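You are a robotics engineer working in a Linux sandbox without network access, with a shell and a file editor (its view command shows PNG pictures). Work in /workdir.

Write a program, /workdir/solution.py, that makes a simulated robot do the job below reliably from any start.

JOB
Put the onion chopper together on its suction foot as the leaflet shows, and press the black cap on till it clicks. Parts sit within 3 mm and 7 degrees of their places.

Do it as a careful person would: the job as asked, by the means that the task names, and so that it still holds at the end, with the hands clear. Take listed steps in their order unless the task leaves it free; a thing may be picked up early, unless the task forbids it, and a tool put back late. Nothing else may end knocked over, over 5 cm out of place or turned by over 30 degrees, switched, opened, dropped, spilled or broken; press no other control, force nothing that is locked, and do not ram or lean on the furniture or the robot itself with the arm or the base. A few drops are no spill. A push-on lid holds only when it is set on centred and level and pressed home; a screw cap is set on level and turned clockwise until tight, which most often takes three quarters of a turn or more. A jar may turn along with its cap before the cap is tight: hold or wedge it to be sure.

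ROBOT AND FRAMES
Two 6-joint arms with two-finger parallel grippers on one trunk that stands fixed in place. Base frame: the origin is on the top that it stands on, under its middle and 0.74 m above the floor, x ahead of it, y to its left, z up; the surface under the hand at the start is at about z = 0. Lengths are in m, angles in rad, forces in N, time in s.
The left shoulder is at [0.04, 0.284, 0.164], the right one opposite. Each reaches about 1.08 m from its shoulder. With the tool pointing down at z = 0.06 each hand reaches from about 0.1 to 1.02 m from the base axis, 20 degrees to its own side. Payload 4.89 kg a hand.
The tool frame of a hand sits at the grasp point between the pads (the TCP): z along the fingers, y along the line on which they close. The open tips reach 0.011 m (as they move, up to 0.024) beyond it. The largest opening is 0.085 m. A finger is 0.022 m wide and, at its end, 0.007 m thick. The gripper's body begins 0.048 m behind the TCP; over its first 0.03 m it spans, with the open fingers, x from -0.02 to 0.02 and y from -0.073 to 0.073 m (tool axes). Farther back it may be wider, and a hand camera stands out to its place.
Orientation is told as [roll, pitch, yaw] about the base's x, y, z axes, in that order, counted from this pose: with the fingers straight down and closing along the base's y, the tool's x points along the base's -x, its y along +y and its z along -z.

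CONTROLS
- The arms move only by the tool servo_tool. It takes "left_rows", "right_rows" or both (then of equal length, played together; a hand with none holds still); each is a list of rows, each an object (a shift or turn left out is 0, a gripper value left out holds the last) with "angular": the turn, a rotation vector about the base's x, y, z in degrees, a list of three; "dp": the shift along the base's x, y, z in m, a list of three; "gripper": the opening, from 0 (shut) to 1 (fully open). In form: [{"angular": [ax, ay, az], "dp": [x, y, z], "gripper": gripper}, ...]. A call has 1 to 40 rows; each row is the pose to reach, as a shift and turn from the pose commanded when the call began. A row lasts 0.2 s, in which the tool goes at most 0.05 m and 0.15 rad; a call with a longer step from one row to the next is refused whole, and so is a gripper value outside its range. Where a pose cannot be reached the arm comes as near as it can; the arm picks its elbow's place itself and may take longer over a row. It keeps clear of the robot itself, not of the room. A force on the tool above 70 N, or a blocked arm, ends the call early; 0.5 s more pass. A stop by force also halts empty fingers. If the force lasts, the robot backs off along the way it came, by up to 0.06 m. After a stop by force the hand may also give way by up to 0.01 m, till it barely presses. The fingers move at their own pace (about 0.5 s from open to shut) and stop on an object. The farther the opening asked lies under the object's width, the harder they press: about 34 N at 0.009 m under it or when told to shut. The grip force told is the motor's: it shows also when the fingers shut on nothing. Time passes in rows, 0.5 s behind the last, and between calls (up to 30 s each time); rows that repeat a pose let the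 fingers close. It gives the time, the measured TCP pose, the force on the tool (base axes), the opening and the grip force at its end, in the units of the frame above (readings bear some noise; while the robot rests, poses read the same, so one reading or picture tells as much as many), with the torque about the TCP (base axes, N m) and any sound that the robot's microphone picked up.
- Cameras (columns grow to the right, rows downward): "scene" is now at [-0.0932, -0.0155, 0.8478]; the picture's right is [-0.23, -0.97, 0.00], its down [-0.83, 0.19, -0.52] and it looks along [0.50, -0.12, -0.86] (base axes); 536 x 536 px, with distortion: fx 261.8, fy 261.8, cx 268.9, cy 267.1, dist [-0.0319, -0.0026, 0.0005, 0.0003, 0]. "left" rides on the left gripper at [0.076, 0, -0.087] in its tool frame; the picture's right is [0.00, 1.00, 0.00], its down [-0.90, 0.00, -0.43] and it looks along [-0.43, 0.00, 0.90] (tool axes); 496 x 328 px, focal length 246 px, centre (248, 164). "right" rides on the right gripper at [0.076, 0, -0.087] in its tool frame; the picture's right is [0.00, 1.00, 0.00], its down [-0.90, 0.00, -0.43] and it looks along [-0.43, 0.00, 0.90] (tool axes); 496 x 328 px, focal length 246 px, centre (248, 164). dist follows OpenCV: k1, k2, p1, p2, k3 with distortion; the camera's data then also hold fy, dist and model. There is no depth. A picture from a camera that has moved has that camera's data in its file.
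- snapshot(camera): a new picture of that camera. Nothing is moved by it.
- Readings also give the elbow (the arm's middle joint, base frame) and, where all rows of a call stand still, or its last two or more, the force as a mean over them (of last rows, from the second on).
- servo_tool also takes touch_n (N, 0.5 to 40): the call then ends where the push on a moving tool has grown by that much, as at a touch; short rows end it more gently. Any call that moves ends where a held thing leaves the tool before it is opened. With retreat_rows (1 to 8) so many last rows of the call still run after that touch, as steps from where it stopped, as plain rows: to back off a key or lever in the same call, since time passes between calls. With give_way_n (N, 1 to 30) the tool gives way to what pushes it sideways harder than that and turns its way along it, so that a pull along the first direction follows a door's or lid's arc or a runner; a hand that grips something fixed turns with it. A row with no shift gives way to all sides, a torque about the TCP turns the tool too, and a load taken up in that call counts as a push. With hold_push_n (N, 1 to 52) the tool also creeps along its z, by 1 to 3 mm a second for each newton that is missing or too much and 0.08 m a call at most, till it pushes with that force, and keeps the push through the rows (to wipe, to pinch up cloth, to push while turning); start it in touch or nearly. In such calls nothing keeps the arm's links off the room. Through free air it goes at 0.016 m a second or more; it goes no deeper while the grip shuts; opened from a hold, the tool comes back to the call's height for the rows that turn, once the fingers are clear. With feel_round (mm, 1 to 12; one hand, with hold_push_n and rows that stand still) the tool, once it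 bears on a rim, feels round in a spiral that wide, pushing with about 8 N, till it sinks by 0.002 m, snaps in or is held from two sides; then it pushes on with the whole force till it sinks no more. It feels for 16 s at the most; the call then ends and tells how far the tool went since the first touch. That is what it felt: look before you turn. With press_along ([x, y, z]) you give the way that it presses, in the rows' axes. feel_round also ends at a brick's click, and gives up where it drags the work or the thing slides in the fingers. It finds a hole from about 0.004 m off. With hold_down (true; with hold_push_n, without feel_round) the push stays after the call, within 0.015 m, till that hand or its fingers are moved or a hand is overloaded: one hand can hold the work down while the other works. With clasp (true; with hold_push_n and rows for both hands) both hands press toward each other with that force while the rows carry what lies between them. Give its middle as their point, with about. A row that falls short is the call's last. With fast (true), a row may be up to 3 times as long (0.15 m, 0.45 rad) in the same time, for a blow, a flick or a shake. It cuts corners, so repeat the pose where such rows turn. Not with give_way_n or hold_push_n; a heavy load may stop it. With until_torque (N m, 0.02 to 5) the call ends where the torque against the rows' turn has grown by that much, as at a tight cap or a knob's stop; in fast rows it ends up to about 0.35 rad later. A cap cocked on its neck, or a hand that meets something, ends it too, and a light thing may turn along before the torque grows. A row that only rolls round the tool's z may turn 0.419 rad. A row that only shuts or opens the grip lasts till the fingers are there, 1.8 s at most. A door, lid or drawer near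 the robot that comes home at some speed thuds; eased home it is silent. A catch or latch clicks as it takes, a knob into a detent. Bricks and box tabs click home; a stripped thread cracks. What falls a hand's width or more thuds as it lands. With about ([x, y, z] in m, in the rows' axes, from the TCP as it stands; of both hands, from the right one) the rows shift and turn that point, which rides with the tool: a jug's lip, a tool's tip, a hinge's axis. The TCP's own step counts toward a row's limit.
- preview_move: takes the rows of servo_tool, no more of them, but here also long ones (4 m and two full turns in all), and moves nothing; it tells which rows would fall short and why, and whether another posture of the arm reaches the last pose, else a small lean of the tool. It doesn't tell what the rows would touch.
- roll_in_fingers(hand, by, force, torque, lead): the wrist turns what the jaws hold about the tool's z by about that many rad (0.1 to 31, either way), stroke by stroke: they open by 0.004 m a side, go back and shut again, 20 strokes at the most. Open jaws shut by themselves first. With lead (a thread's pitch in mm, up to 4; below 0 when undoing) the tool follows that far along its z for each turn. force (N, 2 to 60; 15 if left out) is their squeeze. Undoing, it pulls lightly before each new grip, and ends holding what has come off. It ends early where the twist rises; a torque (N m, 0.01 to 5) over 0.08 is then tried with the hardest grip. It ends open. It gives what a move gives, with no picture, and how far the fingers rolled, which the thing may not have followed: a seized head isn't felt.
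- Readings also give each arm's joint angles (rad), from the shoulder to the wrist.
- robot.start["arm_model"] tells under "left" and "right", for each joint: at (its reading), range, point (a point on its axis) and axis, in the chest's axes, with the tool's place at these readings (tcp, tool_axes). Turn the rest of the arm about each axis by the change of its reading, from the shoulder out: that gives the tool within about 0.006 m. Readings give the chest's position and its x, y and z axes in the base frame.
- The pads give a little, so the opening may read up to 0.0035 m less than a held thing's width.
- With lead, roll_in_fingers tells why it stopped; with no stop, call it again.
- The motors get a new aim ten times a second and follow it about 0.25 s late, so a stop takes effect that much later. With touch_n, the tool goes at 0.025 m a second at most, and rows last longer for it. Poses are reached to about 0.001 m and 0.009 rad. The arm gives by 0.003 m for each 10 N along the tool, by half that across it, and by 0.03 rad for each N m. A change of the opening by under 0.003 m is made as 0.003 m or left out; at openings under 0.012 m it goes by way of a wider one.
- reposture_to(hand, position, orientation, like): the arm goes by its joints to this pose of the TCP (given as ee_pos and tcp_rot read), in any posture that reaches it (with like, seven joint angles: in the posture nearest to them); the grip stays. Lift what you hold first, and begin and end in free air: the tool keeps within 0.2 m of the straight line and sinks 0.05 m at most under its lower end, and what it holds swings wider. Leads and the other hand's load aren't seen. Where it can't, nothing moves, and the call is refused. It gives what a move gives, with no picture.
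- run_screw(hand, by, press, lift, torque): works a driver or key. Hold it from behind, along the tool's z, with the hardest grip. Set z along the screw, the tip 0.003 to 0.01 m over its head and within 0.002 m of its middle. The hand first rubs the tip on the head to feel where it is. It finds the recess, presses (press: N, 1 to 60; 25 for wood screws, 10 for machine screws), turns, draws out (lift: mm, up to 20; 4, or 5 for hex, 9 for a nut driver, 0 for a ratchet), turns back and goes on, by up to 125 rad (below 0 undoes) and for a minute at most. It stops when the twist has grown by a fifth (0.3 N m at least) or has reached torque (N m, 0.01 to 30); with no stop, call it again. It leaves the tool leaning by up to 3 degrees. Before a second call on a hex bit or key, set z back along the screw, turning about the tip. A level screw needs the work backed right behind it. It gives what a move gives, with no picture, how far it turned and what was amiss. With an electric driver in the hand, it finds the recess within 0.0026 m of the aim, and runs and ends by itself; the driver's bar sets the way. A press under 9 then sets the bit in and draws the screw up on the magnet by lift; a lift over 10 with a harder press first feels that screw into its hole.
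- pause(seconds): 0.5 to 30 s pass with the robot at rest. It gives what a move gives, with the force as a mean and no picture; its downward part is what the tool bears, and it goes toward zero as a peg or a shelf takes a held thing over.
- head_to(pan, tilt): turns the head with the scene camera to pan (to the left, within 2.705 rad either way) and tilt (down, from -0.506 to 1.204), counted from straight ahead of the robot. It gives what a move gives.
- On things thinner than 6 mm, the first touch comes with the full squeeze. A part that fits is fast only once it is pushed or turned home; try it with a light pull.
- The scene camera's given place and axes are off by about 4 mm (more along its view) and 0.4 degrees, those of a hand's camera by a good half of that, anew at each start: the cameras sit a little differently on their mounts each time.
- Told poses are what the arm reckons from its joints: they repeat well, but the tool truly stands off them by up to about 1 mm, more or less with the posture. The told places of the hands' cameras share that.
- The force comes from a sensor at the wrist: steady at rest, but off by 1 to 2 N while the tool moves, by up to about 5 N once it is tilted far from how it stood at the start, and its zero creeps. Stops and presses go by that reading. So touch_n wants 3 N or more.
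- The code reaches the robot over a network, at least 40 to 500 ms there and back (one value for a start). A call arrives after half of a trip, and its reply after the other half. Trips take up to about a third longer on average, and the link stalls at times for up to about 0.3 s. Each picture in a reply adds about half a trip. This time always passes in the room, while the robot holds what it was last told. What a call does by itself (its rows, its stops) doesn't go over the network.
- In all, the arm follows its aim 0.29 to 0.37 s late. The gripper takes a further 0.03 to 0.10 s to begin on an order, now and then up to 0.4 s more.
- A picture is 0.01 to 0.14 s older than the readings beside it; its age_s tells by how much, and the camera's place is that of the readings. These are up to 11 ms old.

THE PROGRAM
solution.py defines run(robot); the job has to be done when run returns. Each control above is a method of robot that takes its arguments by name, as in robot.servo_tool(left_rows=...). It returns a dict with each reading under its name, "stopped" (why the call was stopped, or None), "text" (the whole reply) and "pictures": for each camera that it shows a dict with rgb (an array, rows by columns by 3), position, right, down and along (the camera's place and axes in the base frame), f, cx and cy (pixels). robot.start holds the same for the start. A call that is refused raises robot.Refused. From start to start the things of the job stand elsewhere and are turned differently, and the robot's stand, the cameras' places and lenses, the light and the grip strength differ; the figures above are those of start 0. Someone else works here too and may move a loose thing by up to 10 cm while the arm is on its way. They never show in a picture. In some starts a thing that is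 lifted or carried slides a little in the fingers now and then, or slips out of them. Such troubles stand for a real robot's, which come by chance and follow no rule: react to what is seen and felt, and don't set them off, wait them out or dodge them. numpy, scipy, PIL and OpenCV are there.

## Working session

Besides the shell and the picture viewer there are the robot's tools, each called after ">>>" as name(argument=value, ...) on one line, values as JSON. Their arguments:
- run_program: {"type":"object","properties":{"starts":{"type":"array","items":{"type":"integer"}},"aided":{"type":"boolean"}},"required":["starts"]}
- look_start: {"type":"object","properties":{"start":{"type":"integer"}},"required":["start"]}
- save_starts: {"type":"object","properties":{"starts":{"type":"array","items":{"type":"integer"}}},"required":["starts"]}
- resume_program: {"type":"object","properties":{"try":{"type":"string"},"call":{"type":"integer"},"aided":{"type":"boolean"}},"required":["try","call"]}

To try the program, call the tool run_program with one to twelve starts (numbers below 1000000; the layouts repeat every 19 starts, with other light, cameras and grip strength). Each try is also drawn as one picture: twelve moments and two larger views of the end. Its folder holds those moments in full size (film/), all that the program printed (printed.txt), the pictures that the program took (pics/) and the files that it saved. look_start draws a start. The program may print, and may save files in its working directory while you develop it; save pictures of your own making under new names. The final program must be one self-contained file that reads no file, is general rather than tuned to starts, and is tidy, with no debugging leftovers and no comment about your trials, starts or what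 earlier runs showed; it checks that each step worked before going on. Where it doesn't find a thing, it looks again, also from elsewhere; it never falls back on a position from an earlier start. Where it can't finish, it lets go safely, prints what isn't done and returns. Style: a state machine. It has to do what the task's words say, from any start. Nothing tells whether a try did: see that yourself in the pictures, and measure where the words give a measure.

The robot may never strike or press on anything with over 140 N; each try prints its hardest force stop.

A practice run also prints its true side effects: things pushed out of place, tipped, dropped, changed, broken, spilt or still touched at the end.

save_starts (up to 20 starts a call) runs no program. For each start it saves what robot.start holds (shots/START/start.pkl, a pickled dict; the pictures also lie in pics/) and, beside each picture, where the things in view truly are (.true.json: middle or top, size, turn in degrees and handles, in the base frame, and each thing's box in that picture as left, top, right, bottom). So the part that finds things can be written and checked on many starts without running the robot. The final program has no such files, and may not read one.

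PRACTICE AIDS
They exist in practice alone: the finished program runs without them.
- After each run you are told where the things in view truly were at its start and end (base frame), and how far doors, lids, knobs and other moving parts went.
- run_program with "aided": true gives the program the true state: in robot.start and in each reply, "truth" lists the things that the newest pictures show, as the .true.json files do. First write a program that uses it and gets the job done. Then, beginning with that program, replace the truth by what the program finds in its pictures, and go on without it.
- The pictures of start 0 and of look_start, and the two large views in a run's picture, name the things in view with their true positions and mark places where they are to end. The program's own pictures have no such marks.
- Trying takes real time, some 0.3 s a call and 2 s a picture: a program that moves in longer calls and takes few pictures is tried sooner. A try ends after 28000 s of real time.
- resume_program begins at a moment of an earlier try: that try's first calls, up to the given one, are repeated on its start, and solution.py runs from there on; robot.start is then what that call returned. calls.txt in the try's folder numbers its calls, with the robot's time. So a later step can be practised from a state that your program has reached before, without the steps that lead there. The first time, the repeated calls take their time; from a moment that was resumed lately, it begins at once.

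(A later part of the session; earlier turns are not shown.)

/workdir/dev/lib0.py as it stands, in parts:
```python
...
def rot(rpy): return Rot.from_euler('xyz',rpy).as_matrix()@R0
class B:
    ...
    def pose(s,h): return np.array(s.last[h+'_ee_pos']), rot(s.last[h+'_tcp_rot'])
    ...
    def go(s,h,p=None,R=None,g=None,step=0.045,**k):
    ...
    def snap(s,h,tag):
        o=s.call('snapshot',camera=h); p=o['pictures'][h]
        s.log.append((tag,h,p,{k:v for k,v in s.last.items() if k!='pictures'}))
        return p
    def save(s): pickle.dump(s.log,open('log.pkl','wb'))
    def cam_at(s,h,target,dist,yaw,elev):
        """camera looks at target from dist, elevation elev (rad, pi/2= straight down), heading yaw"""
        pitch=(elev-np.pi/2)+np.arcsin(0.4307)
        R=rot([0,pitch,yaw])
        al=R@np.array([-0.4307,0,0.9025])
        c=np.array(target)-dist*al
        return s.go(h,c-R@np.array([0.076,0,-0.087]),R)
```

View /workdir/pics/a.png

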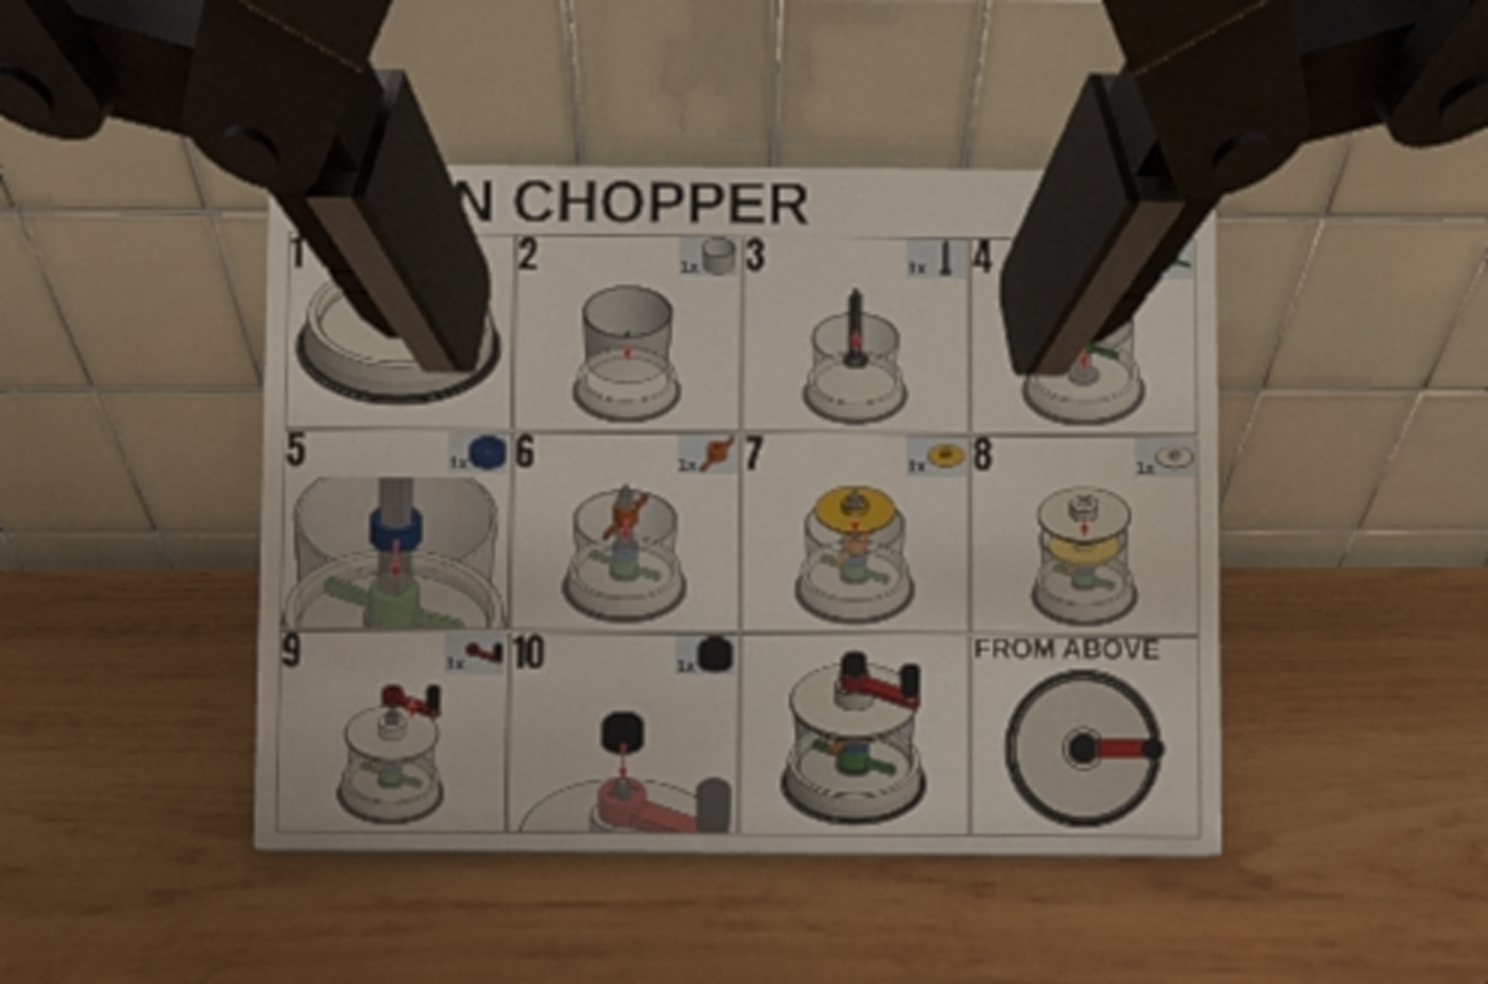

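View /workdir/pics/b.png

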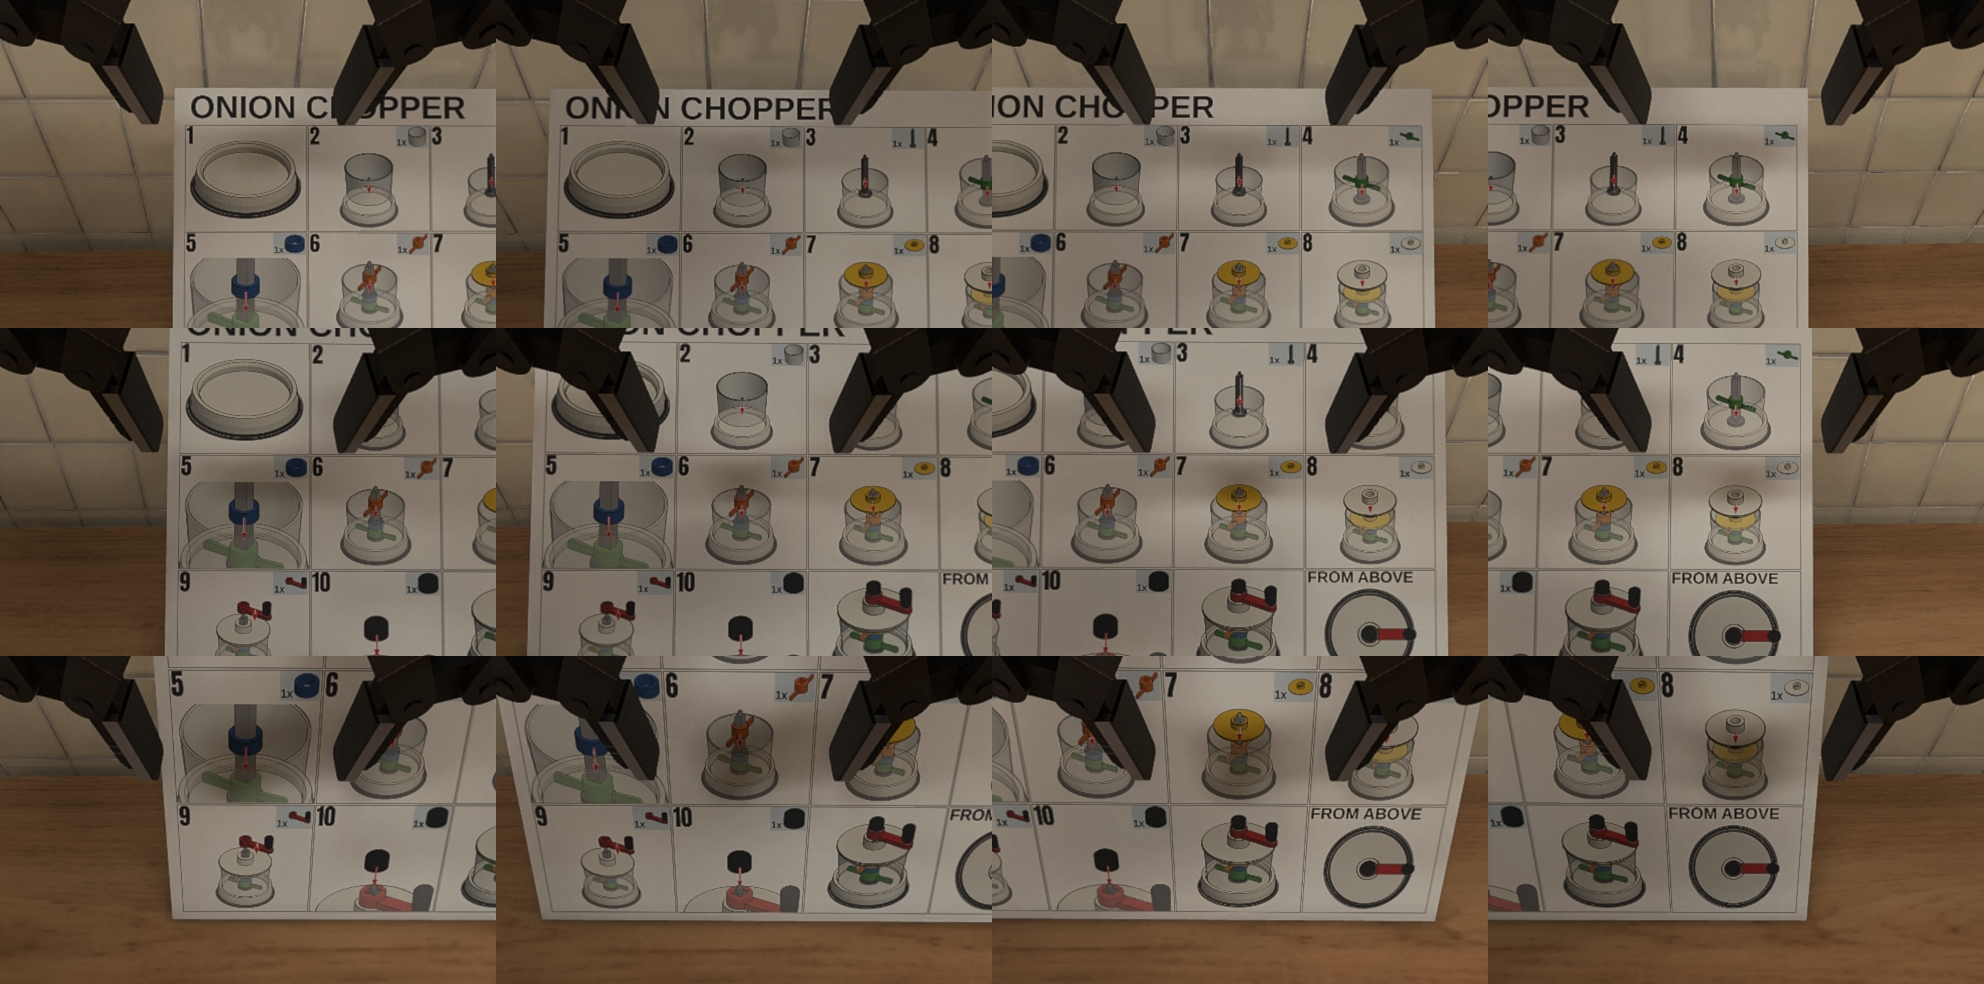

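```bash
cd /workdir; python3 -c "
import pickle,numpy as np,cv2
L=pickle.load(open('runs/003_start0/log.pkl','rb'))
ims=[l[2]['rgb'][::-1,::-1] for l in L]
def c(i,x,y,w=130,h=130): 
    a=ims[i][y:y+h,x:x+w].astype(float); a=np.clip(a*255/np.percentile(a,98),0,255).astype(np.uint8)
    return cv2.resize(a,(520,520),interpolation=cv2.INTER_CUBIC)
m=np.vstack([np.hstack([c(4,185,115),c(9,185,15),c(10,185,15)]),np.hstack([c(11,185,15),c(9,185,140),c(11,185,140)]),np.hstack([c(10,185,140),c(12,185,140),c(3,185,115)])])
cv2.imwrite('pics/b.png',m[...,::-1])
"
```

```text
(no output)
```

View /workdir/pics/b.png

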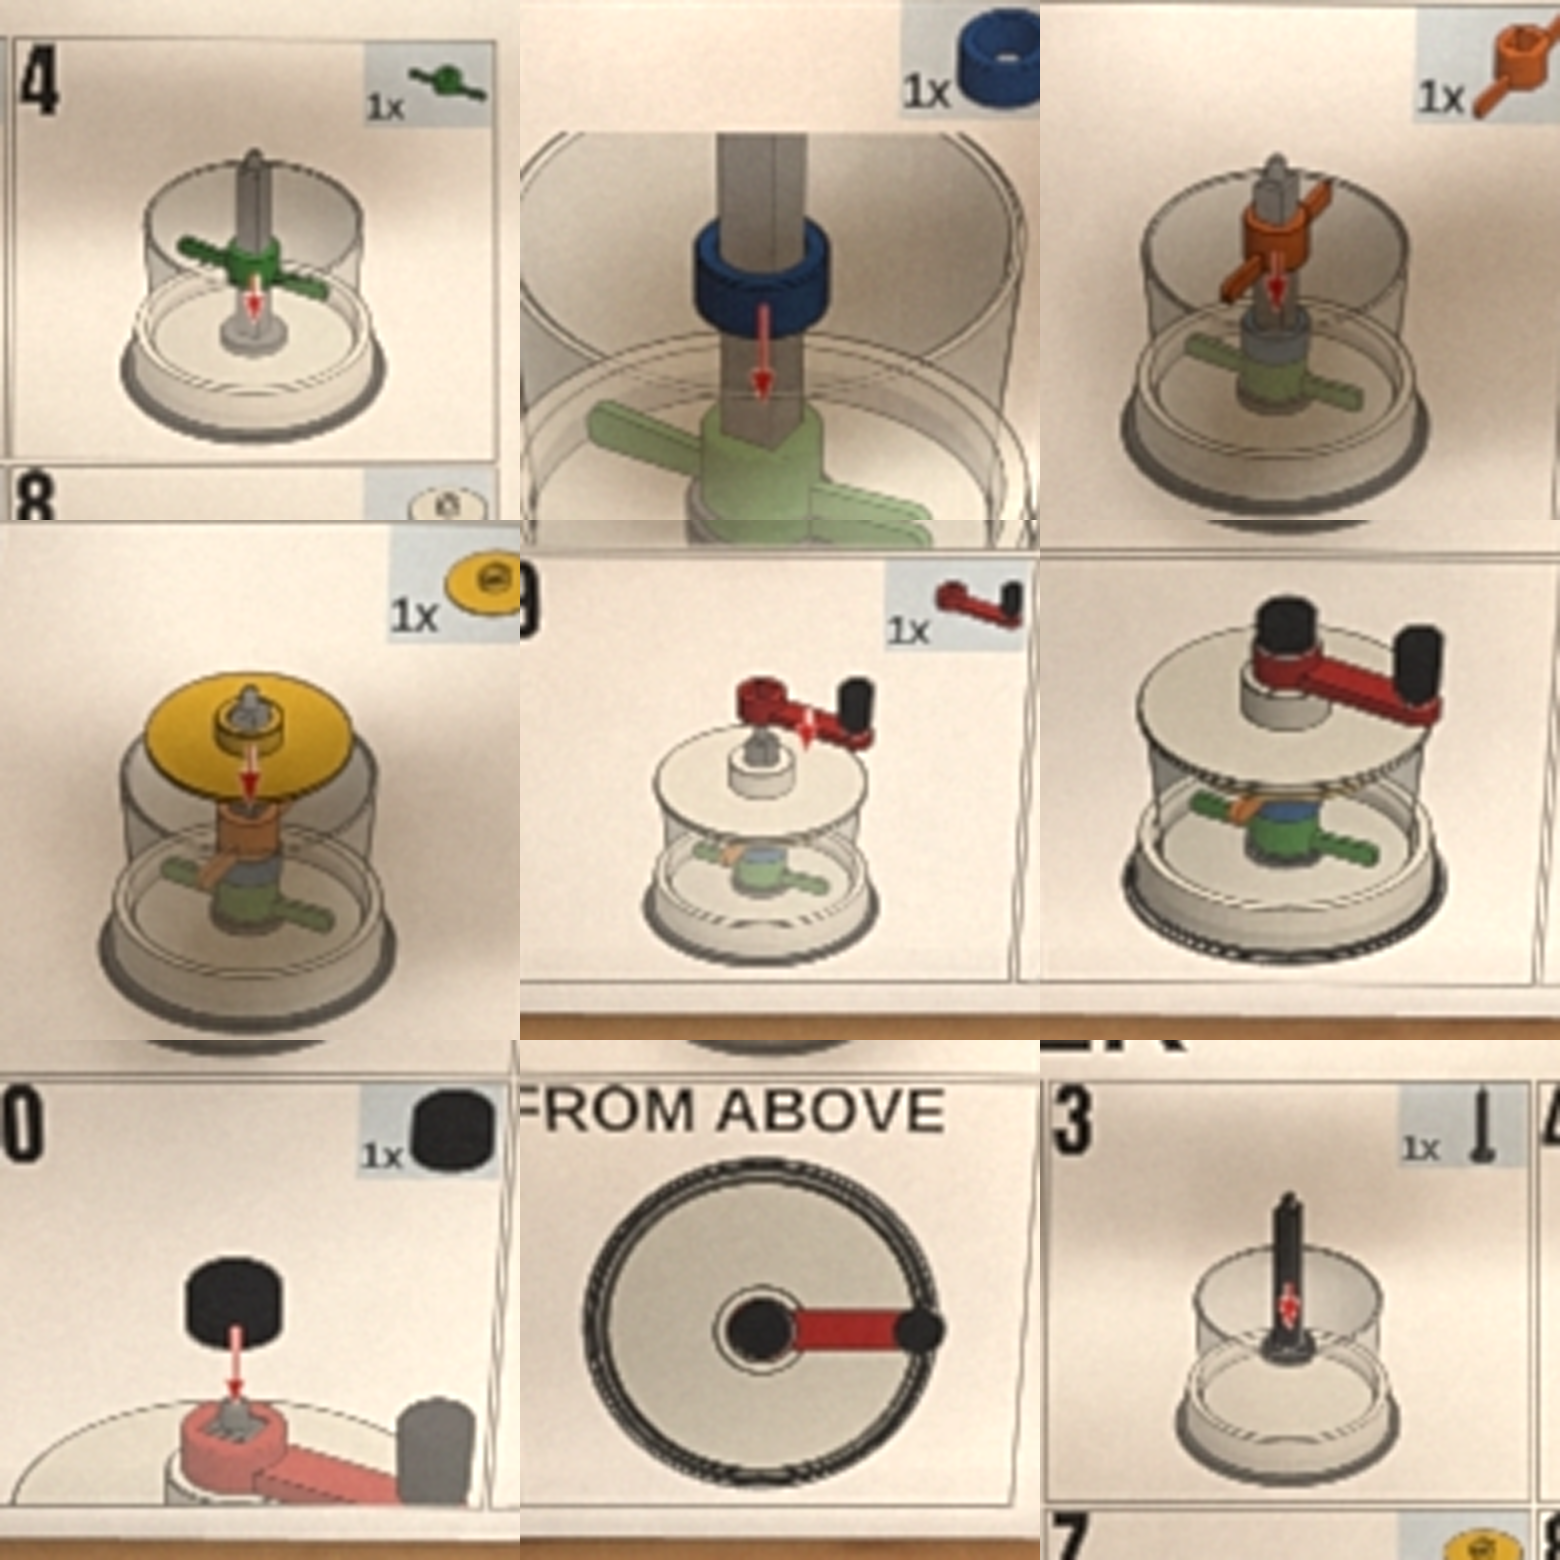

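```bash
cd /workdir; cat dev/lib0.py > solution.py; cat >> solution.py <<'EOF'
def run(robot):
    b=B(robot)
    T={t['name']:t for t in robot.start['truth']}
    T['foot']={'centre':[0.375,-0.135,0.015],'size':[.15,.15,.03]}
    for h in ['left','right']:
        for n,t in T.items():
            c=np.array(t['centre'])
            if n=='leaflet' or (c[1]>0)!=(h=='left'): continue
            top=c[2]+t['size'][2]/2
            # from above, fingers leaning
            b.go(h,b.pose(h)[0]*[1,1,0]+[0,0,0.24])
            b.go(h,[c[0],c[1],0.24],rot([0,0,0]))
            o=b.cam_at(h,[c[0],c[1],top],0.17 if t['size'][0]>0.1 else 0.135,0,np.pi/2); print(n,o['stopped']); b.snap(h,n+' top')
            o=b.go(h,[c[0],c[1],top+0.03],rot([0,0,0])); b.snap(h,n+' pre')
        b.go(h,b.pose(h)[0]*[1,1,0]+[0,0,0.3])
        b.go(h,[0.4,0.6 if h=='left' else -0.6,0.3],rot([0,0,0]))
    b.save()
EOF
```

```text
(no output)
```

>>> run_program(starts=[0], aided=true)

```text
start 0: the program ran to its end; ended at 89 s after 64 calls; force stops 0; side effects: none; picture: runs/004_start0/film.png
truly, at the start (base frame, m): crank chopper bowl middle [0.419, 0.071, 0.04], turned -106.0 degrees; square spindle middle [0.469, 0.315, 0.062], turned 71.0 degrees; green paddle middle [0.277, 0.166, 0.01], turned -116.0 degrees; spacer ring middle [0.432, 0.23, 0.007], turned 125.0 degrees; orange paddle middle [0.279, 0.045, 0.01], turned -51.0 degrees; splash guard middle [0.349, -0.417, 0.007], turned 165.0 degrees; crank chopper lid middle [0.189, -0.205, 0.015], turned -131.0 degrees; crank middle [0.253, -0.5, 0.022], turned 81.0 degrees; spindle cap middle [0.397, -0.042, 0.008], turned -56.0 degrees; leaflet middle [0.7, -0.231, 0.133], turned -91.0 degrees
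truly, at the end (base frame, m): crank chopper bowl middle [0.396, 0.133, 0.04], turned -99.0 degrees; square spindle middle [0.469, 0.315, 0.062], turned 71.0 degrees; green paddle middle [0.277, 0.166, 0.01], turned -116.0 degrees; spacer ring middle [0.432, 0.23, 0.007], turned 125.0 degrees; orange paddle middle [0.279, 0.045, 0.01], turned -51.0 degrees; splash guard middle [0.349, -0.417, 0.007], turned 165.0 degrees; crank chopper lid middle [0.189, -0.205, 0.015], turned -131.0 degrees; spindle cap middle [0.397, -0.042, 0.008], turned -56.0 degrees
crank chopper bowl None
square spindle None
green paddle None
spacer ring None
orange paddle None
splash guard None
crank chopper lid None
crank None
spindle cap None
foot None
```

```bash
cd /workdir; python3 -c "
import pickle,numpy as np,cv2
L=pickle.load(open('runs/004_start0/log.pkl','rb'))
ims=[l[2]['rgb'][::-1,::-1] for l in L]
m=np.vstack([np.hstack(ims[i*4:i*4+4]) for i in range(5)])
cv2.imwrite('pics/b.png',m[...,::-1])
"
```

```text
(no output)
```

View /workdir/pics/b.png

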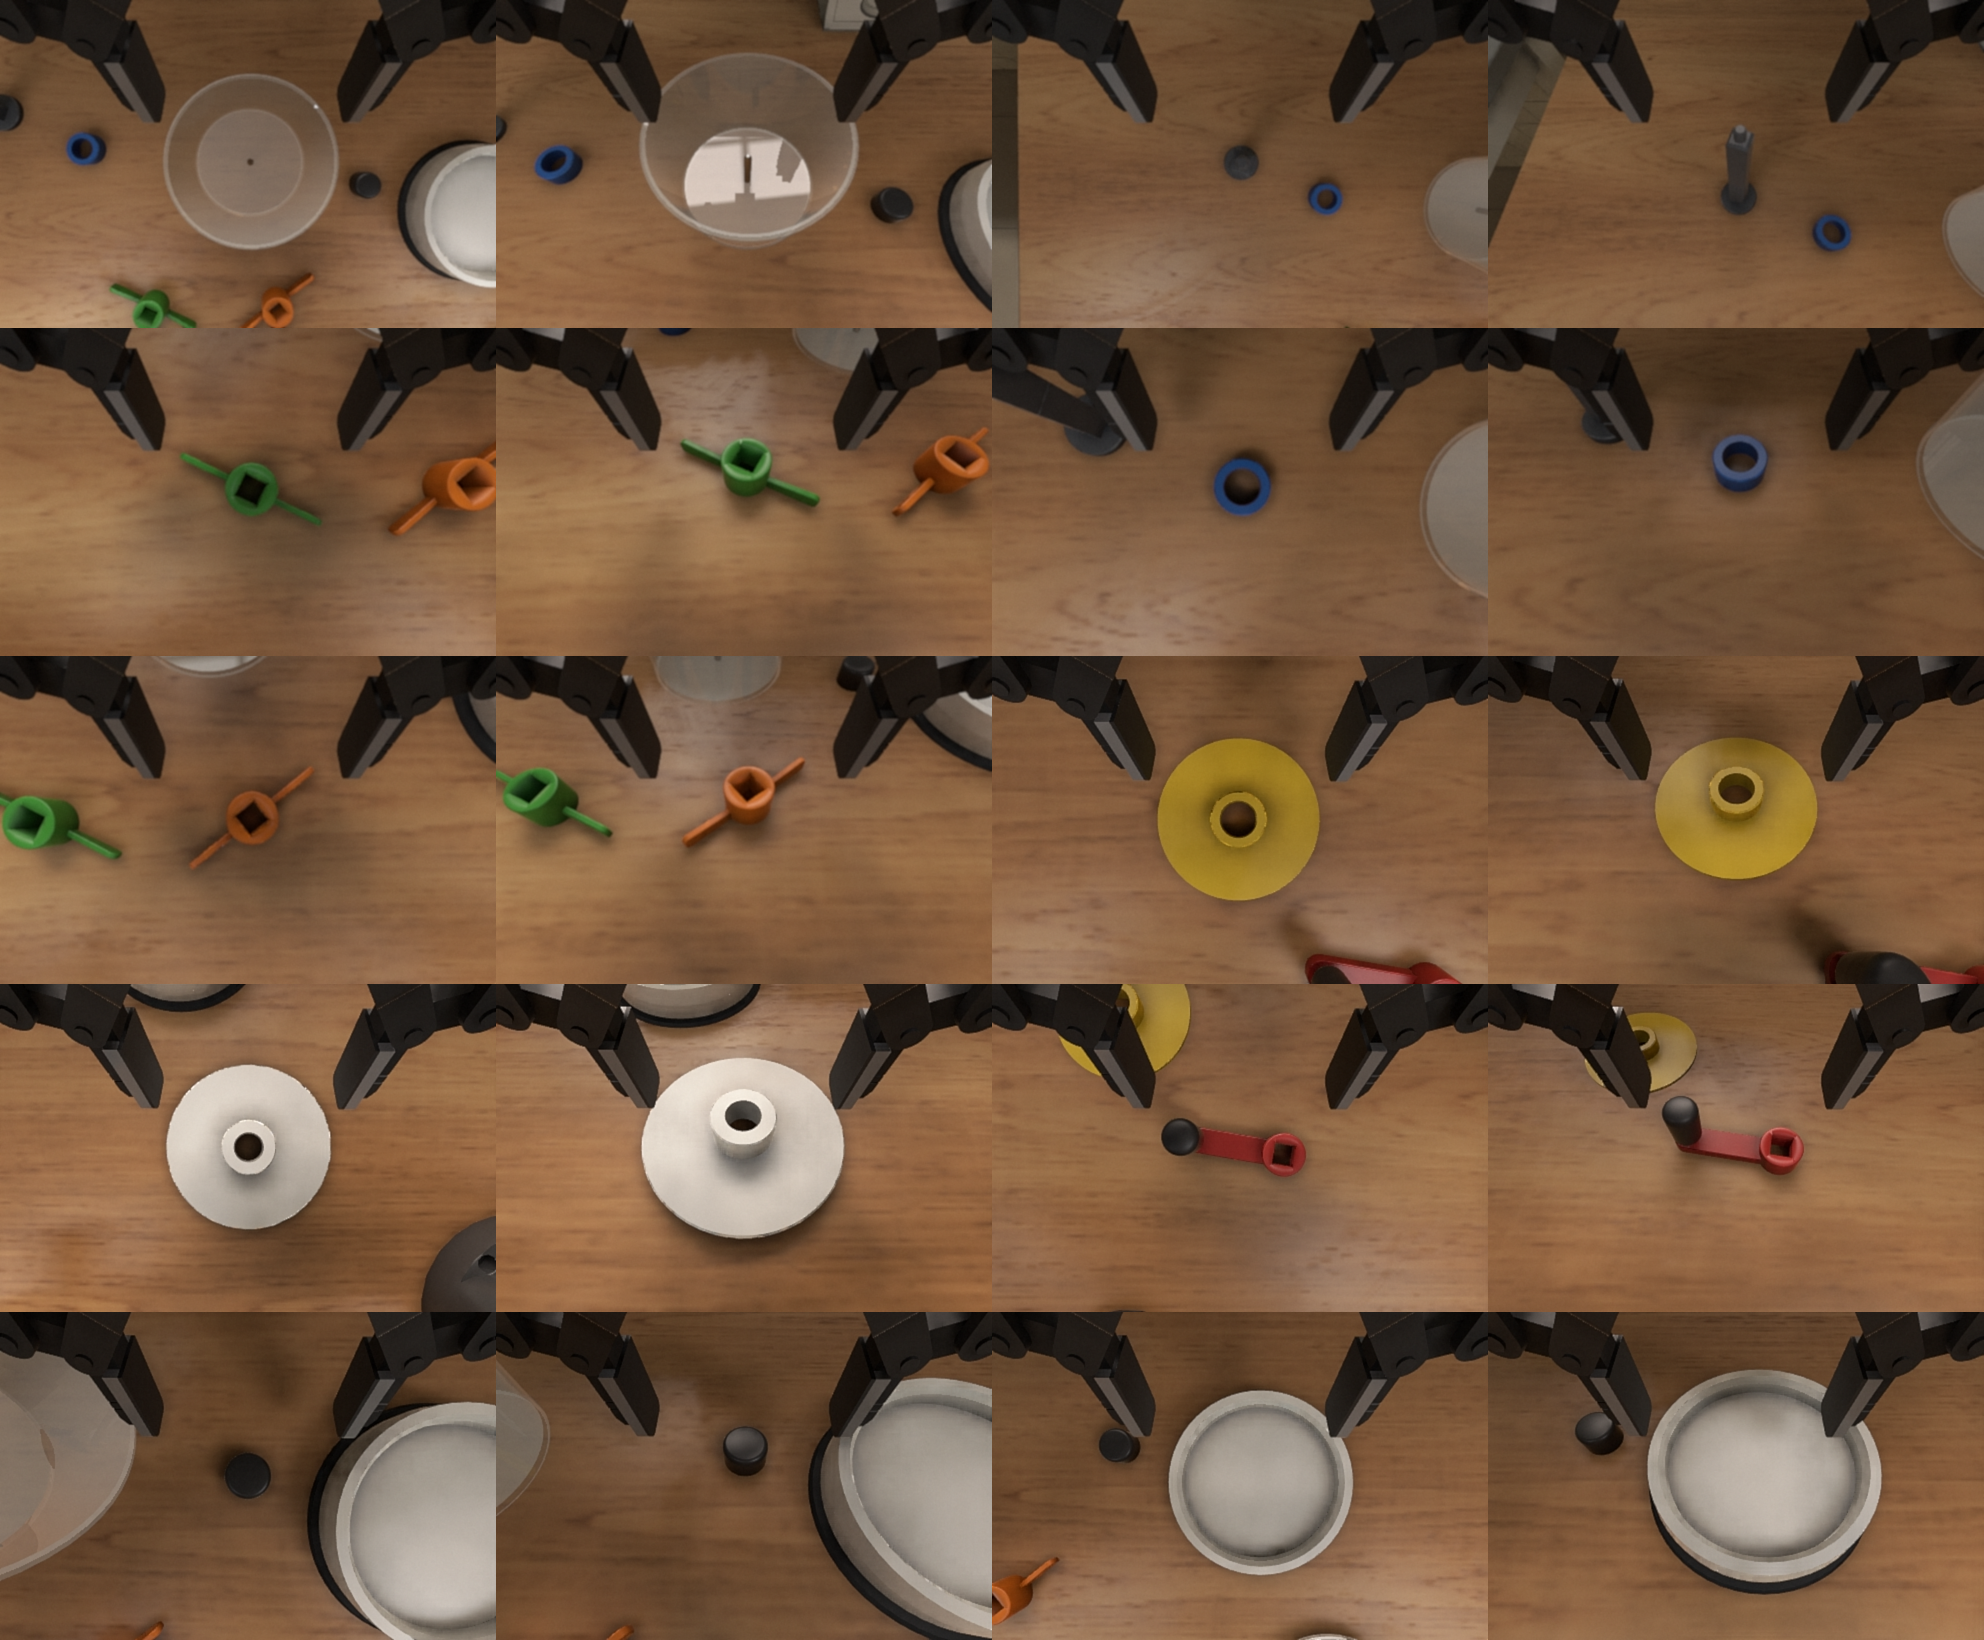

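View /workdir/runs/004_start0/film.png

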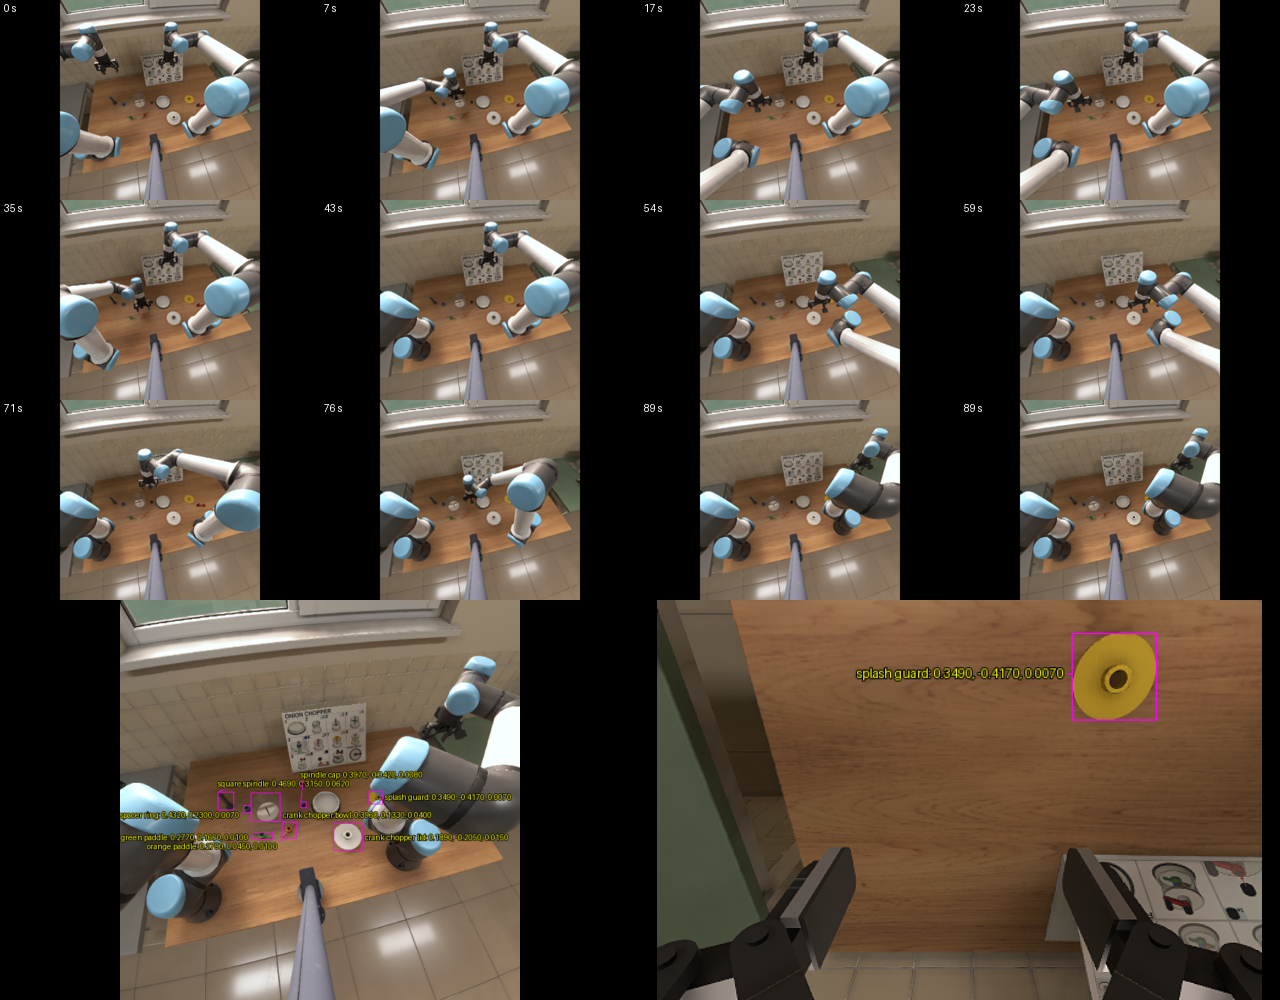

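```bash
cd /workdir; cat dev/lib0.py > solution.py; cat >> solution.py <<'EOF'
def run(robot):
    b=B(robot)
    T={t['name']:t for t in robot.start['truth']}
    H=np.array([0.38,0,0.27])
    def park(h): b.go(h,[0.42,0.35 if h=='left' else -0.35,0.3],rot([0,0,0]))
    park('left');park('right')
    for n in ['square spindle','green paddle','spacer ring','splash guard','crank chopper lid','crank','spindle cap']:
        t=T[n]; c=np.array(t['centre']); h='left' if c[1]>0 else 'right'; o='left' if h=='right' else 'right'
        top=c[2]+t['size'][2]/2; ya=0
        if n in('square spindle','green paddle','crank'):
            ya=np.radians(t['yaw'])
            if n=='crank': c[:2]-=0.030*np.array([np.cos(ya),np.sin(ya)]); top=0.014
            ya=(ya+np.pi/2)%np.pi-np.pi/2
        R=rot([0,0,ya])
        b.go(h,[c[0],c[1],0.2],R,g=0.6)
        z=top+0.022-(0.03 if 'square' in n else 0.008)
        b.go(h,[c[0],c[1],z+0.03]); b.go(h,[c[0],c[1],z],step=0.01); b.snap(h,n+' before')
        r=b.go(h,g=0.0); print(n,z,r[h+'_grip_width'],r[h+'_gripper_force'],r[h+'_contact_force'],r[h+'_ee_pos'])
        b.snap(h,n+' held')
        b.go(h,[c[0],c[1],0.27]); b.go(h,H,rot([0,0,0]))
        s=1 if o=='right' else -1
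        mid=H+[0,0,-z+t['size'][2]/2]
        b.go(h,H,rot([0,0,0]))
        b.cam_at(o,mid,0.25,s*1.2,0.0)
        b.cam_at(o,mid,0.15,s*1.2,0.0); b.snap(o,n+' side')
        b.cam_at(o,H+[0,0,-z],0.15,s*1.2,-0.6); b.snap(o,n+' below')
        b.cam_at(o,mid,0.28,s*1.2,0.0)
        park(o)
        b.go(h,[c[0],c[1],0.27],R); b.go(h,[c[0],c[1],z+0.03]); b.go(h,[c[0],c[1],z+0.0005],step=0.01); b.go(h,g=0.6); b.go(h,[c[0],c[1],0.27]); park(h)
        b.save()
EOF
```

```text
(no output)
```

>>> run_program(starts=[0], aided=true)

```text
start 0: the program crashed; ended at 100 s after 71 calls; force stops 0; side effects: none; picture: runs/005_start0/film.png
truly, at the start (base frame, m): crank chopper bowl middle [0.419, 0.071, 0.04], turned -106.0 degrees; square spindle middle [0.469, 0.315, 0.062], turned 71.0 degrees; green paddle middle [0.277, 0.166, 0.01], turned -116.0 degrees; spacer ring middle [0.432, 0.23, 0.007], turned 125.0 degrees; orange paddle middle [0.279, 0.045, 0.01], turned -51.0 degrees; splash guard middle [0.349, -0.417, 0.007], turned 165.0 degrees; crank chopper lid middle [0.189, -0.205, 0.015], turned -131.0 degrees; crank middle [0.253, -0.5, 0.022], turned 81.0 degrees; spindle cap middle [0.397, -0.042, 0.008], turned -56.0 degrees; leaflet middle [0.7, -0.231, 0.133], turned -91.0 degrees
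truly, at the end (base frame, m): crank chopper bowl middle [0.419, 0.071, 0.04], turned -106.0 degrees; square spindle middle [0.469, 0.315, 0.062], turned 71.0 degrees; green paddle middle [0.276, 0.167, 0.01], turned -116.0 degrees; spacer ring middle [0.433, 0.23, 0.007], turned 137.0 degrees; orange paddle middle [0.279, 0.045, 0.01], turned -51.0 degrees; crank chopper lid middle [0.189, -0.205, 0.015], turned -131.0 degrees; spindle cap middle [0.397, -0.042, 0.008], turned -56.0 degrees; leaflet middle [0.7, -0.231, 0.133], turned -91.0 degrees
square spindle 0.11599999999999999 0.0141 33.7 [-0.2, -0.4, 1.0] [0.4692, 0.3149, 0.1163]
green paddle 0.033999999999999996 0.0289 33.5 [0.3, -0.3, 0.2] [0.2766, 0.1654, 0.0333]
spacer ring 0.027999999999999997 0.0307 33.7 [0.4, -0.2, -0.2] [0.4323, 0.2299, 0.0284]
Traceback (most recent call last):
  File "solution.py", line 52, in run
    b.go(h,[c[0],c[1],z+0.03]); b.go(h,[c[0],c[1],z],step=0.01); b.snap(h,n+' before')
                                ~~~~^^^^^^^^^^^^^^^^^^^^^^^^^^^
  File "solution.py", line 23, in go
    return s.call('servo_tool',**{h+'_rows':rows},**k)
           ~~~~~~^^^^^^^^^^^^^^^^^^^^^^^^^^^^^^^^^^^^^
  File "solution.py", line 10, in call
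    o=getattr(s.r,name)(**k)
Refused: the rows must be a list of 1 to 40 entries
```

```bash
cd /workdir; python3 -c "
import pickle,numpy as np,cv2
L=pickle.load(open('runs/005_start0/log.pkl','rb'))
ims=[l[2]['rgb'][::-1,::-1] for l in L]
for l in L: print(l[0],l[3]['right_joint angles'],l[3]['right_ee_pos'],l[3]['right_tcp_rot'])
m=np.vstack([np.hstack(ims[i*4:i*4+4]) for i in range(3)])
cv2.imwrite('pics/b.png',m[...,::-1])
"
```

```text
square spindle before [-0.182, -0.361, 0.0, 1.983, 1.621, 1.571, -0.182] [0.4198, -0.3495, 0.3003] [-0.002, -0.001, 0.0]
square spindle held [-0.18, -0.361, 0.0, 1.983, 1.621, 1.571, -0.182] [0.4198, -0.3495, 0.3003] [-0.002, -0.001, 0.0]
square spindle side [0.192, -0.126, 0.0, 2.595, 3.306, 0.703, -0.606] [0.3662, -0.036, 0.2473] [-0.002, -1.121, 1.202]
square spindle below [0.08, 0.705, 0.0, 2.583, 4.751, 0.452, -0.098] [0.3645, -0.0425, 0.188] [-0.012, -1.523, 1.215]
green paddle before [-0.075, 0.433, 0.0, 2.796, 4.276, 0.333, -0.499] [0.3498, -0.0783, 0.206] [0.0, -1.407, 1.204]
green paddle held [-0.075, 0.433, 0.0, 2.794, 4.276, 0.333, -0.499] [0.3498, -0.0783, 0.206] [0.0, -1.407, 1.202]
green paddle side [0.194, -0.22, 0.0, 2.555, 3.176, 0.709, -0.599] [0.366, -0.036, 0.2774] [-0.003, -1.122, 1.201]
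green paddle below [0.075, 0.536, 0.0, 2.56, 4.76, 0.45, 0.084] [0.3632, -0.0442, 0.2471] [3.117, -1.531, -1.92]
spacer ring before [-0.119, 0.129, 0.0, 2.796, 4.002, 0.283, -0.478] [0.3472, -0.0848, 0.2586] [0.01, -1.438, 1.194]
spacer ring held [-0.119, 0.131, 0.0, 2.796, 4.002, 0.283, -0.478] [0.3472, -0.0848, 0.2586] [0.01, -1.438, 1.192]
spacer ring side [0.187, -0.227, 0.0, 2.553, 3.164, 0.696, -0.604] [0.3658, -0.0367, 0.28] [0.002, -1.127, 1.199]
spacer ring below [0.077, 0.52, 0.0, 2.557, 4.749, 0.454, 0.094] [0.3637, -0.0437, 0.252] [3.07, -1.525, -1.873]
```

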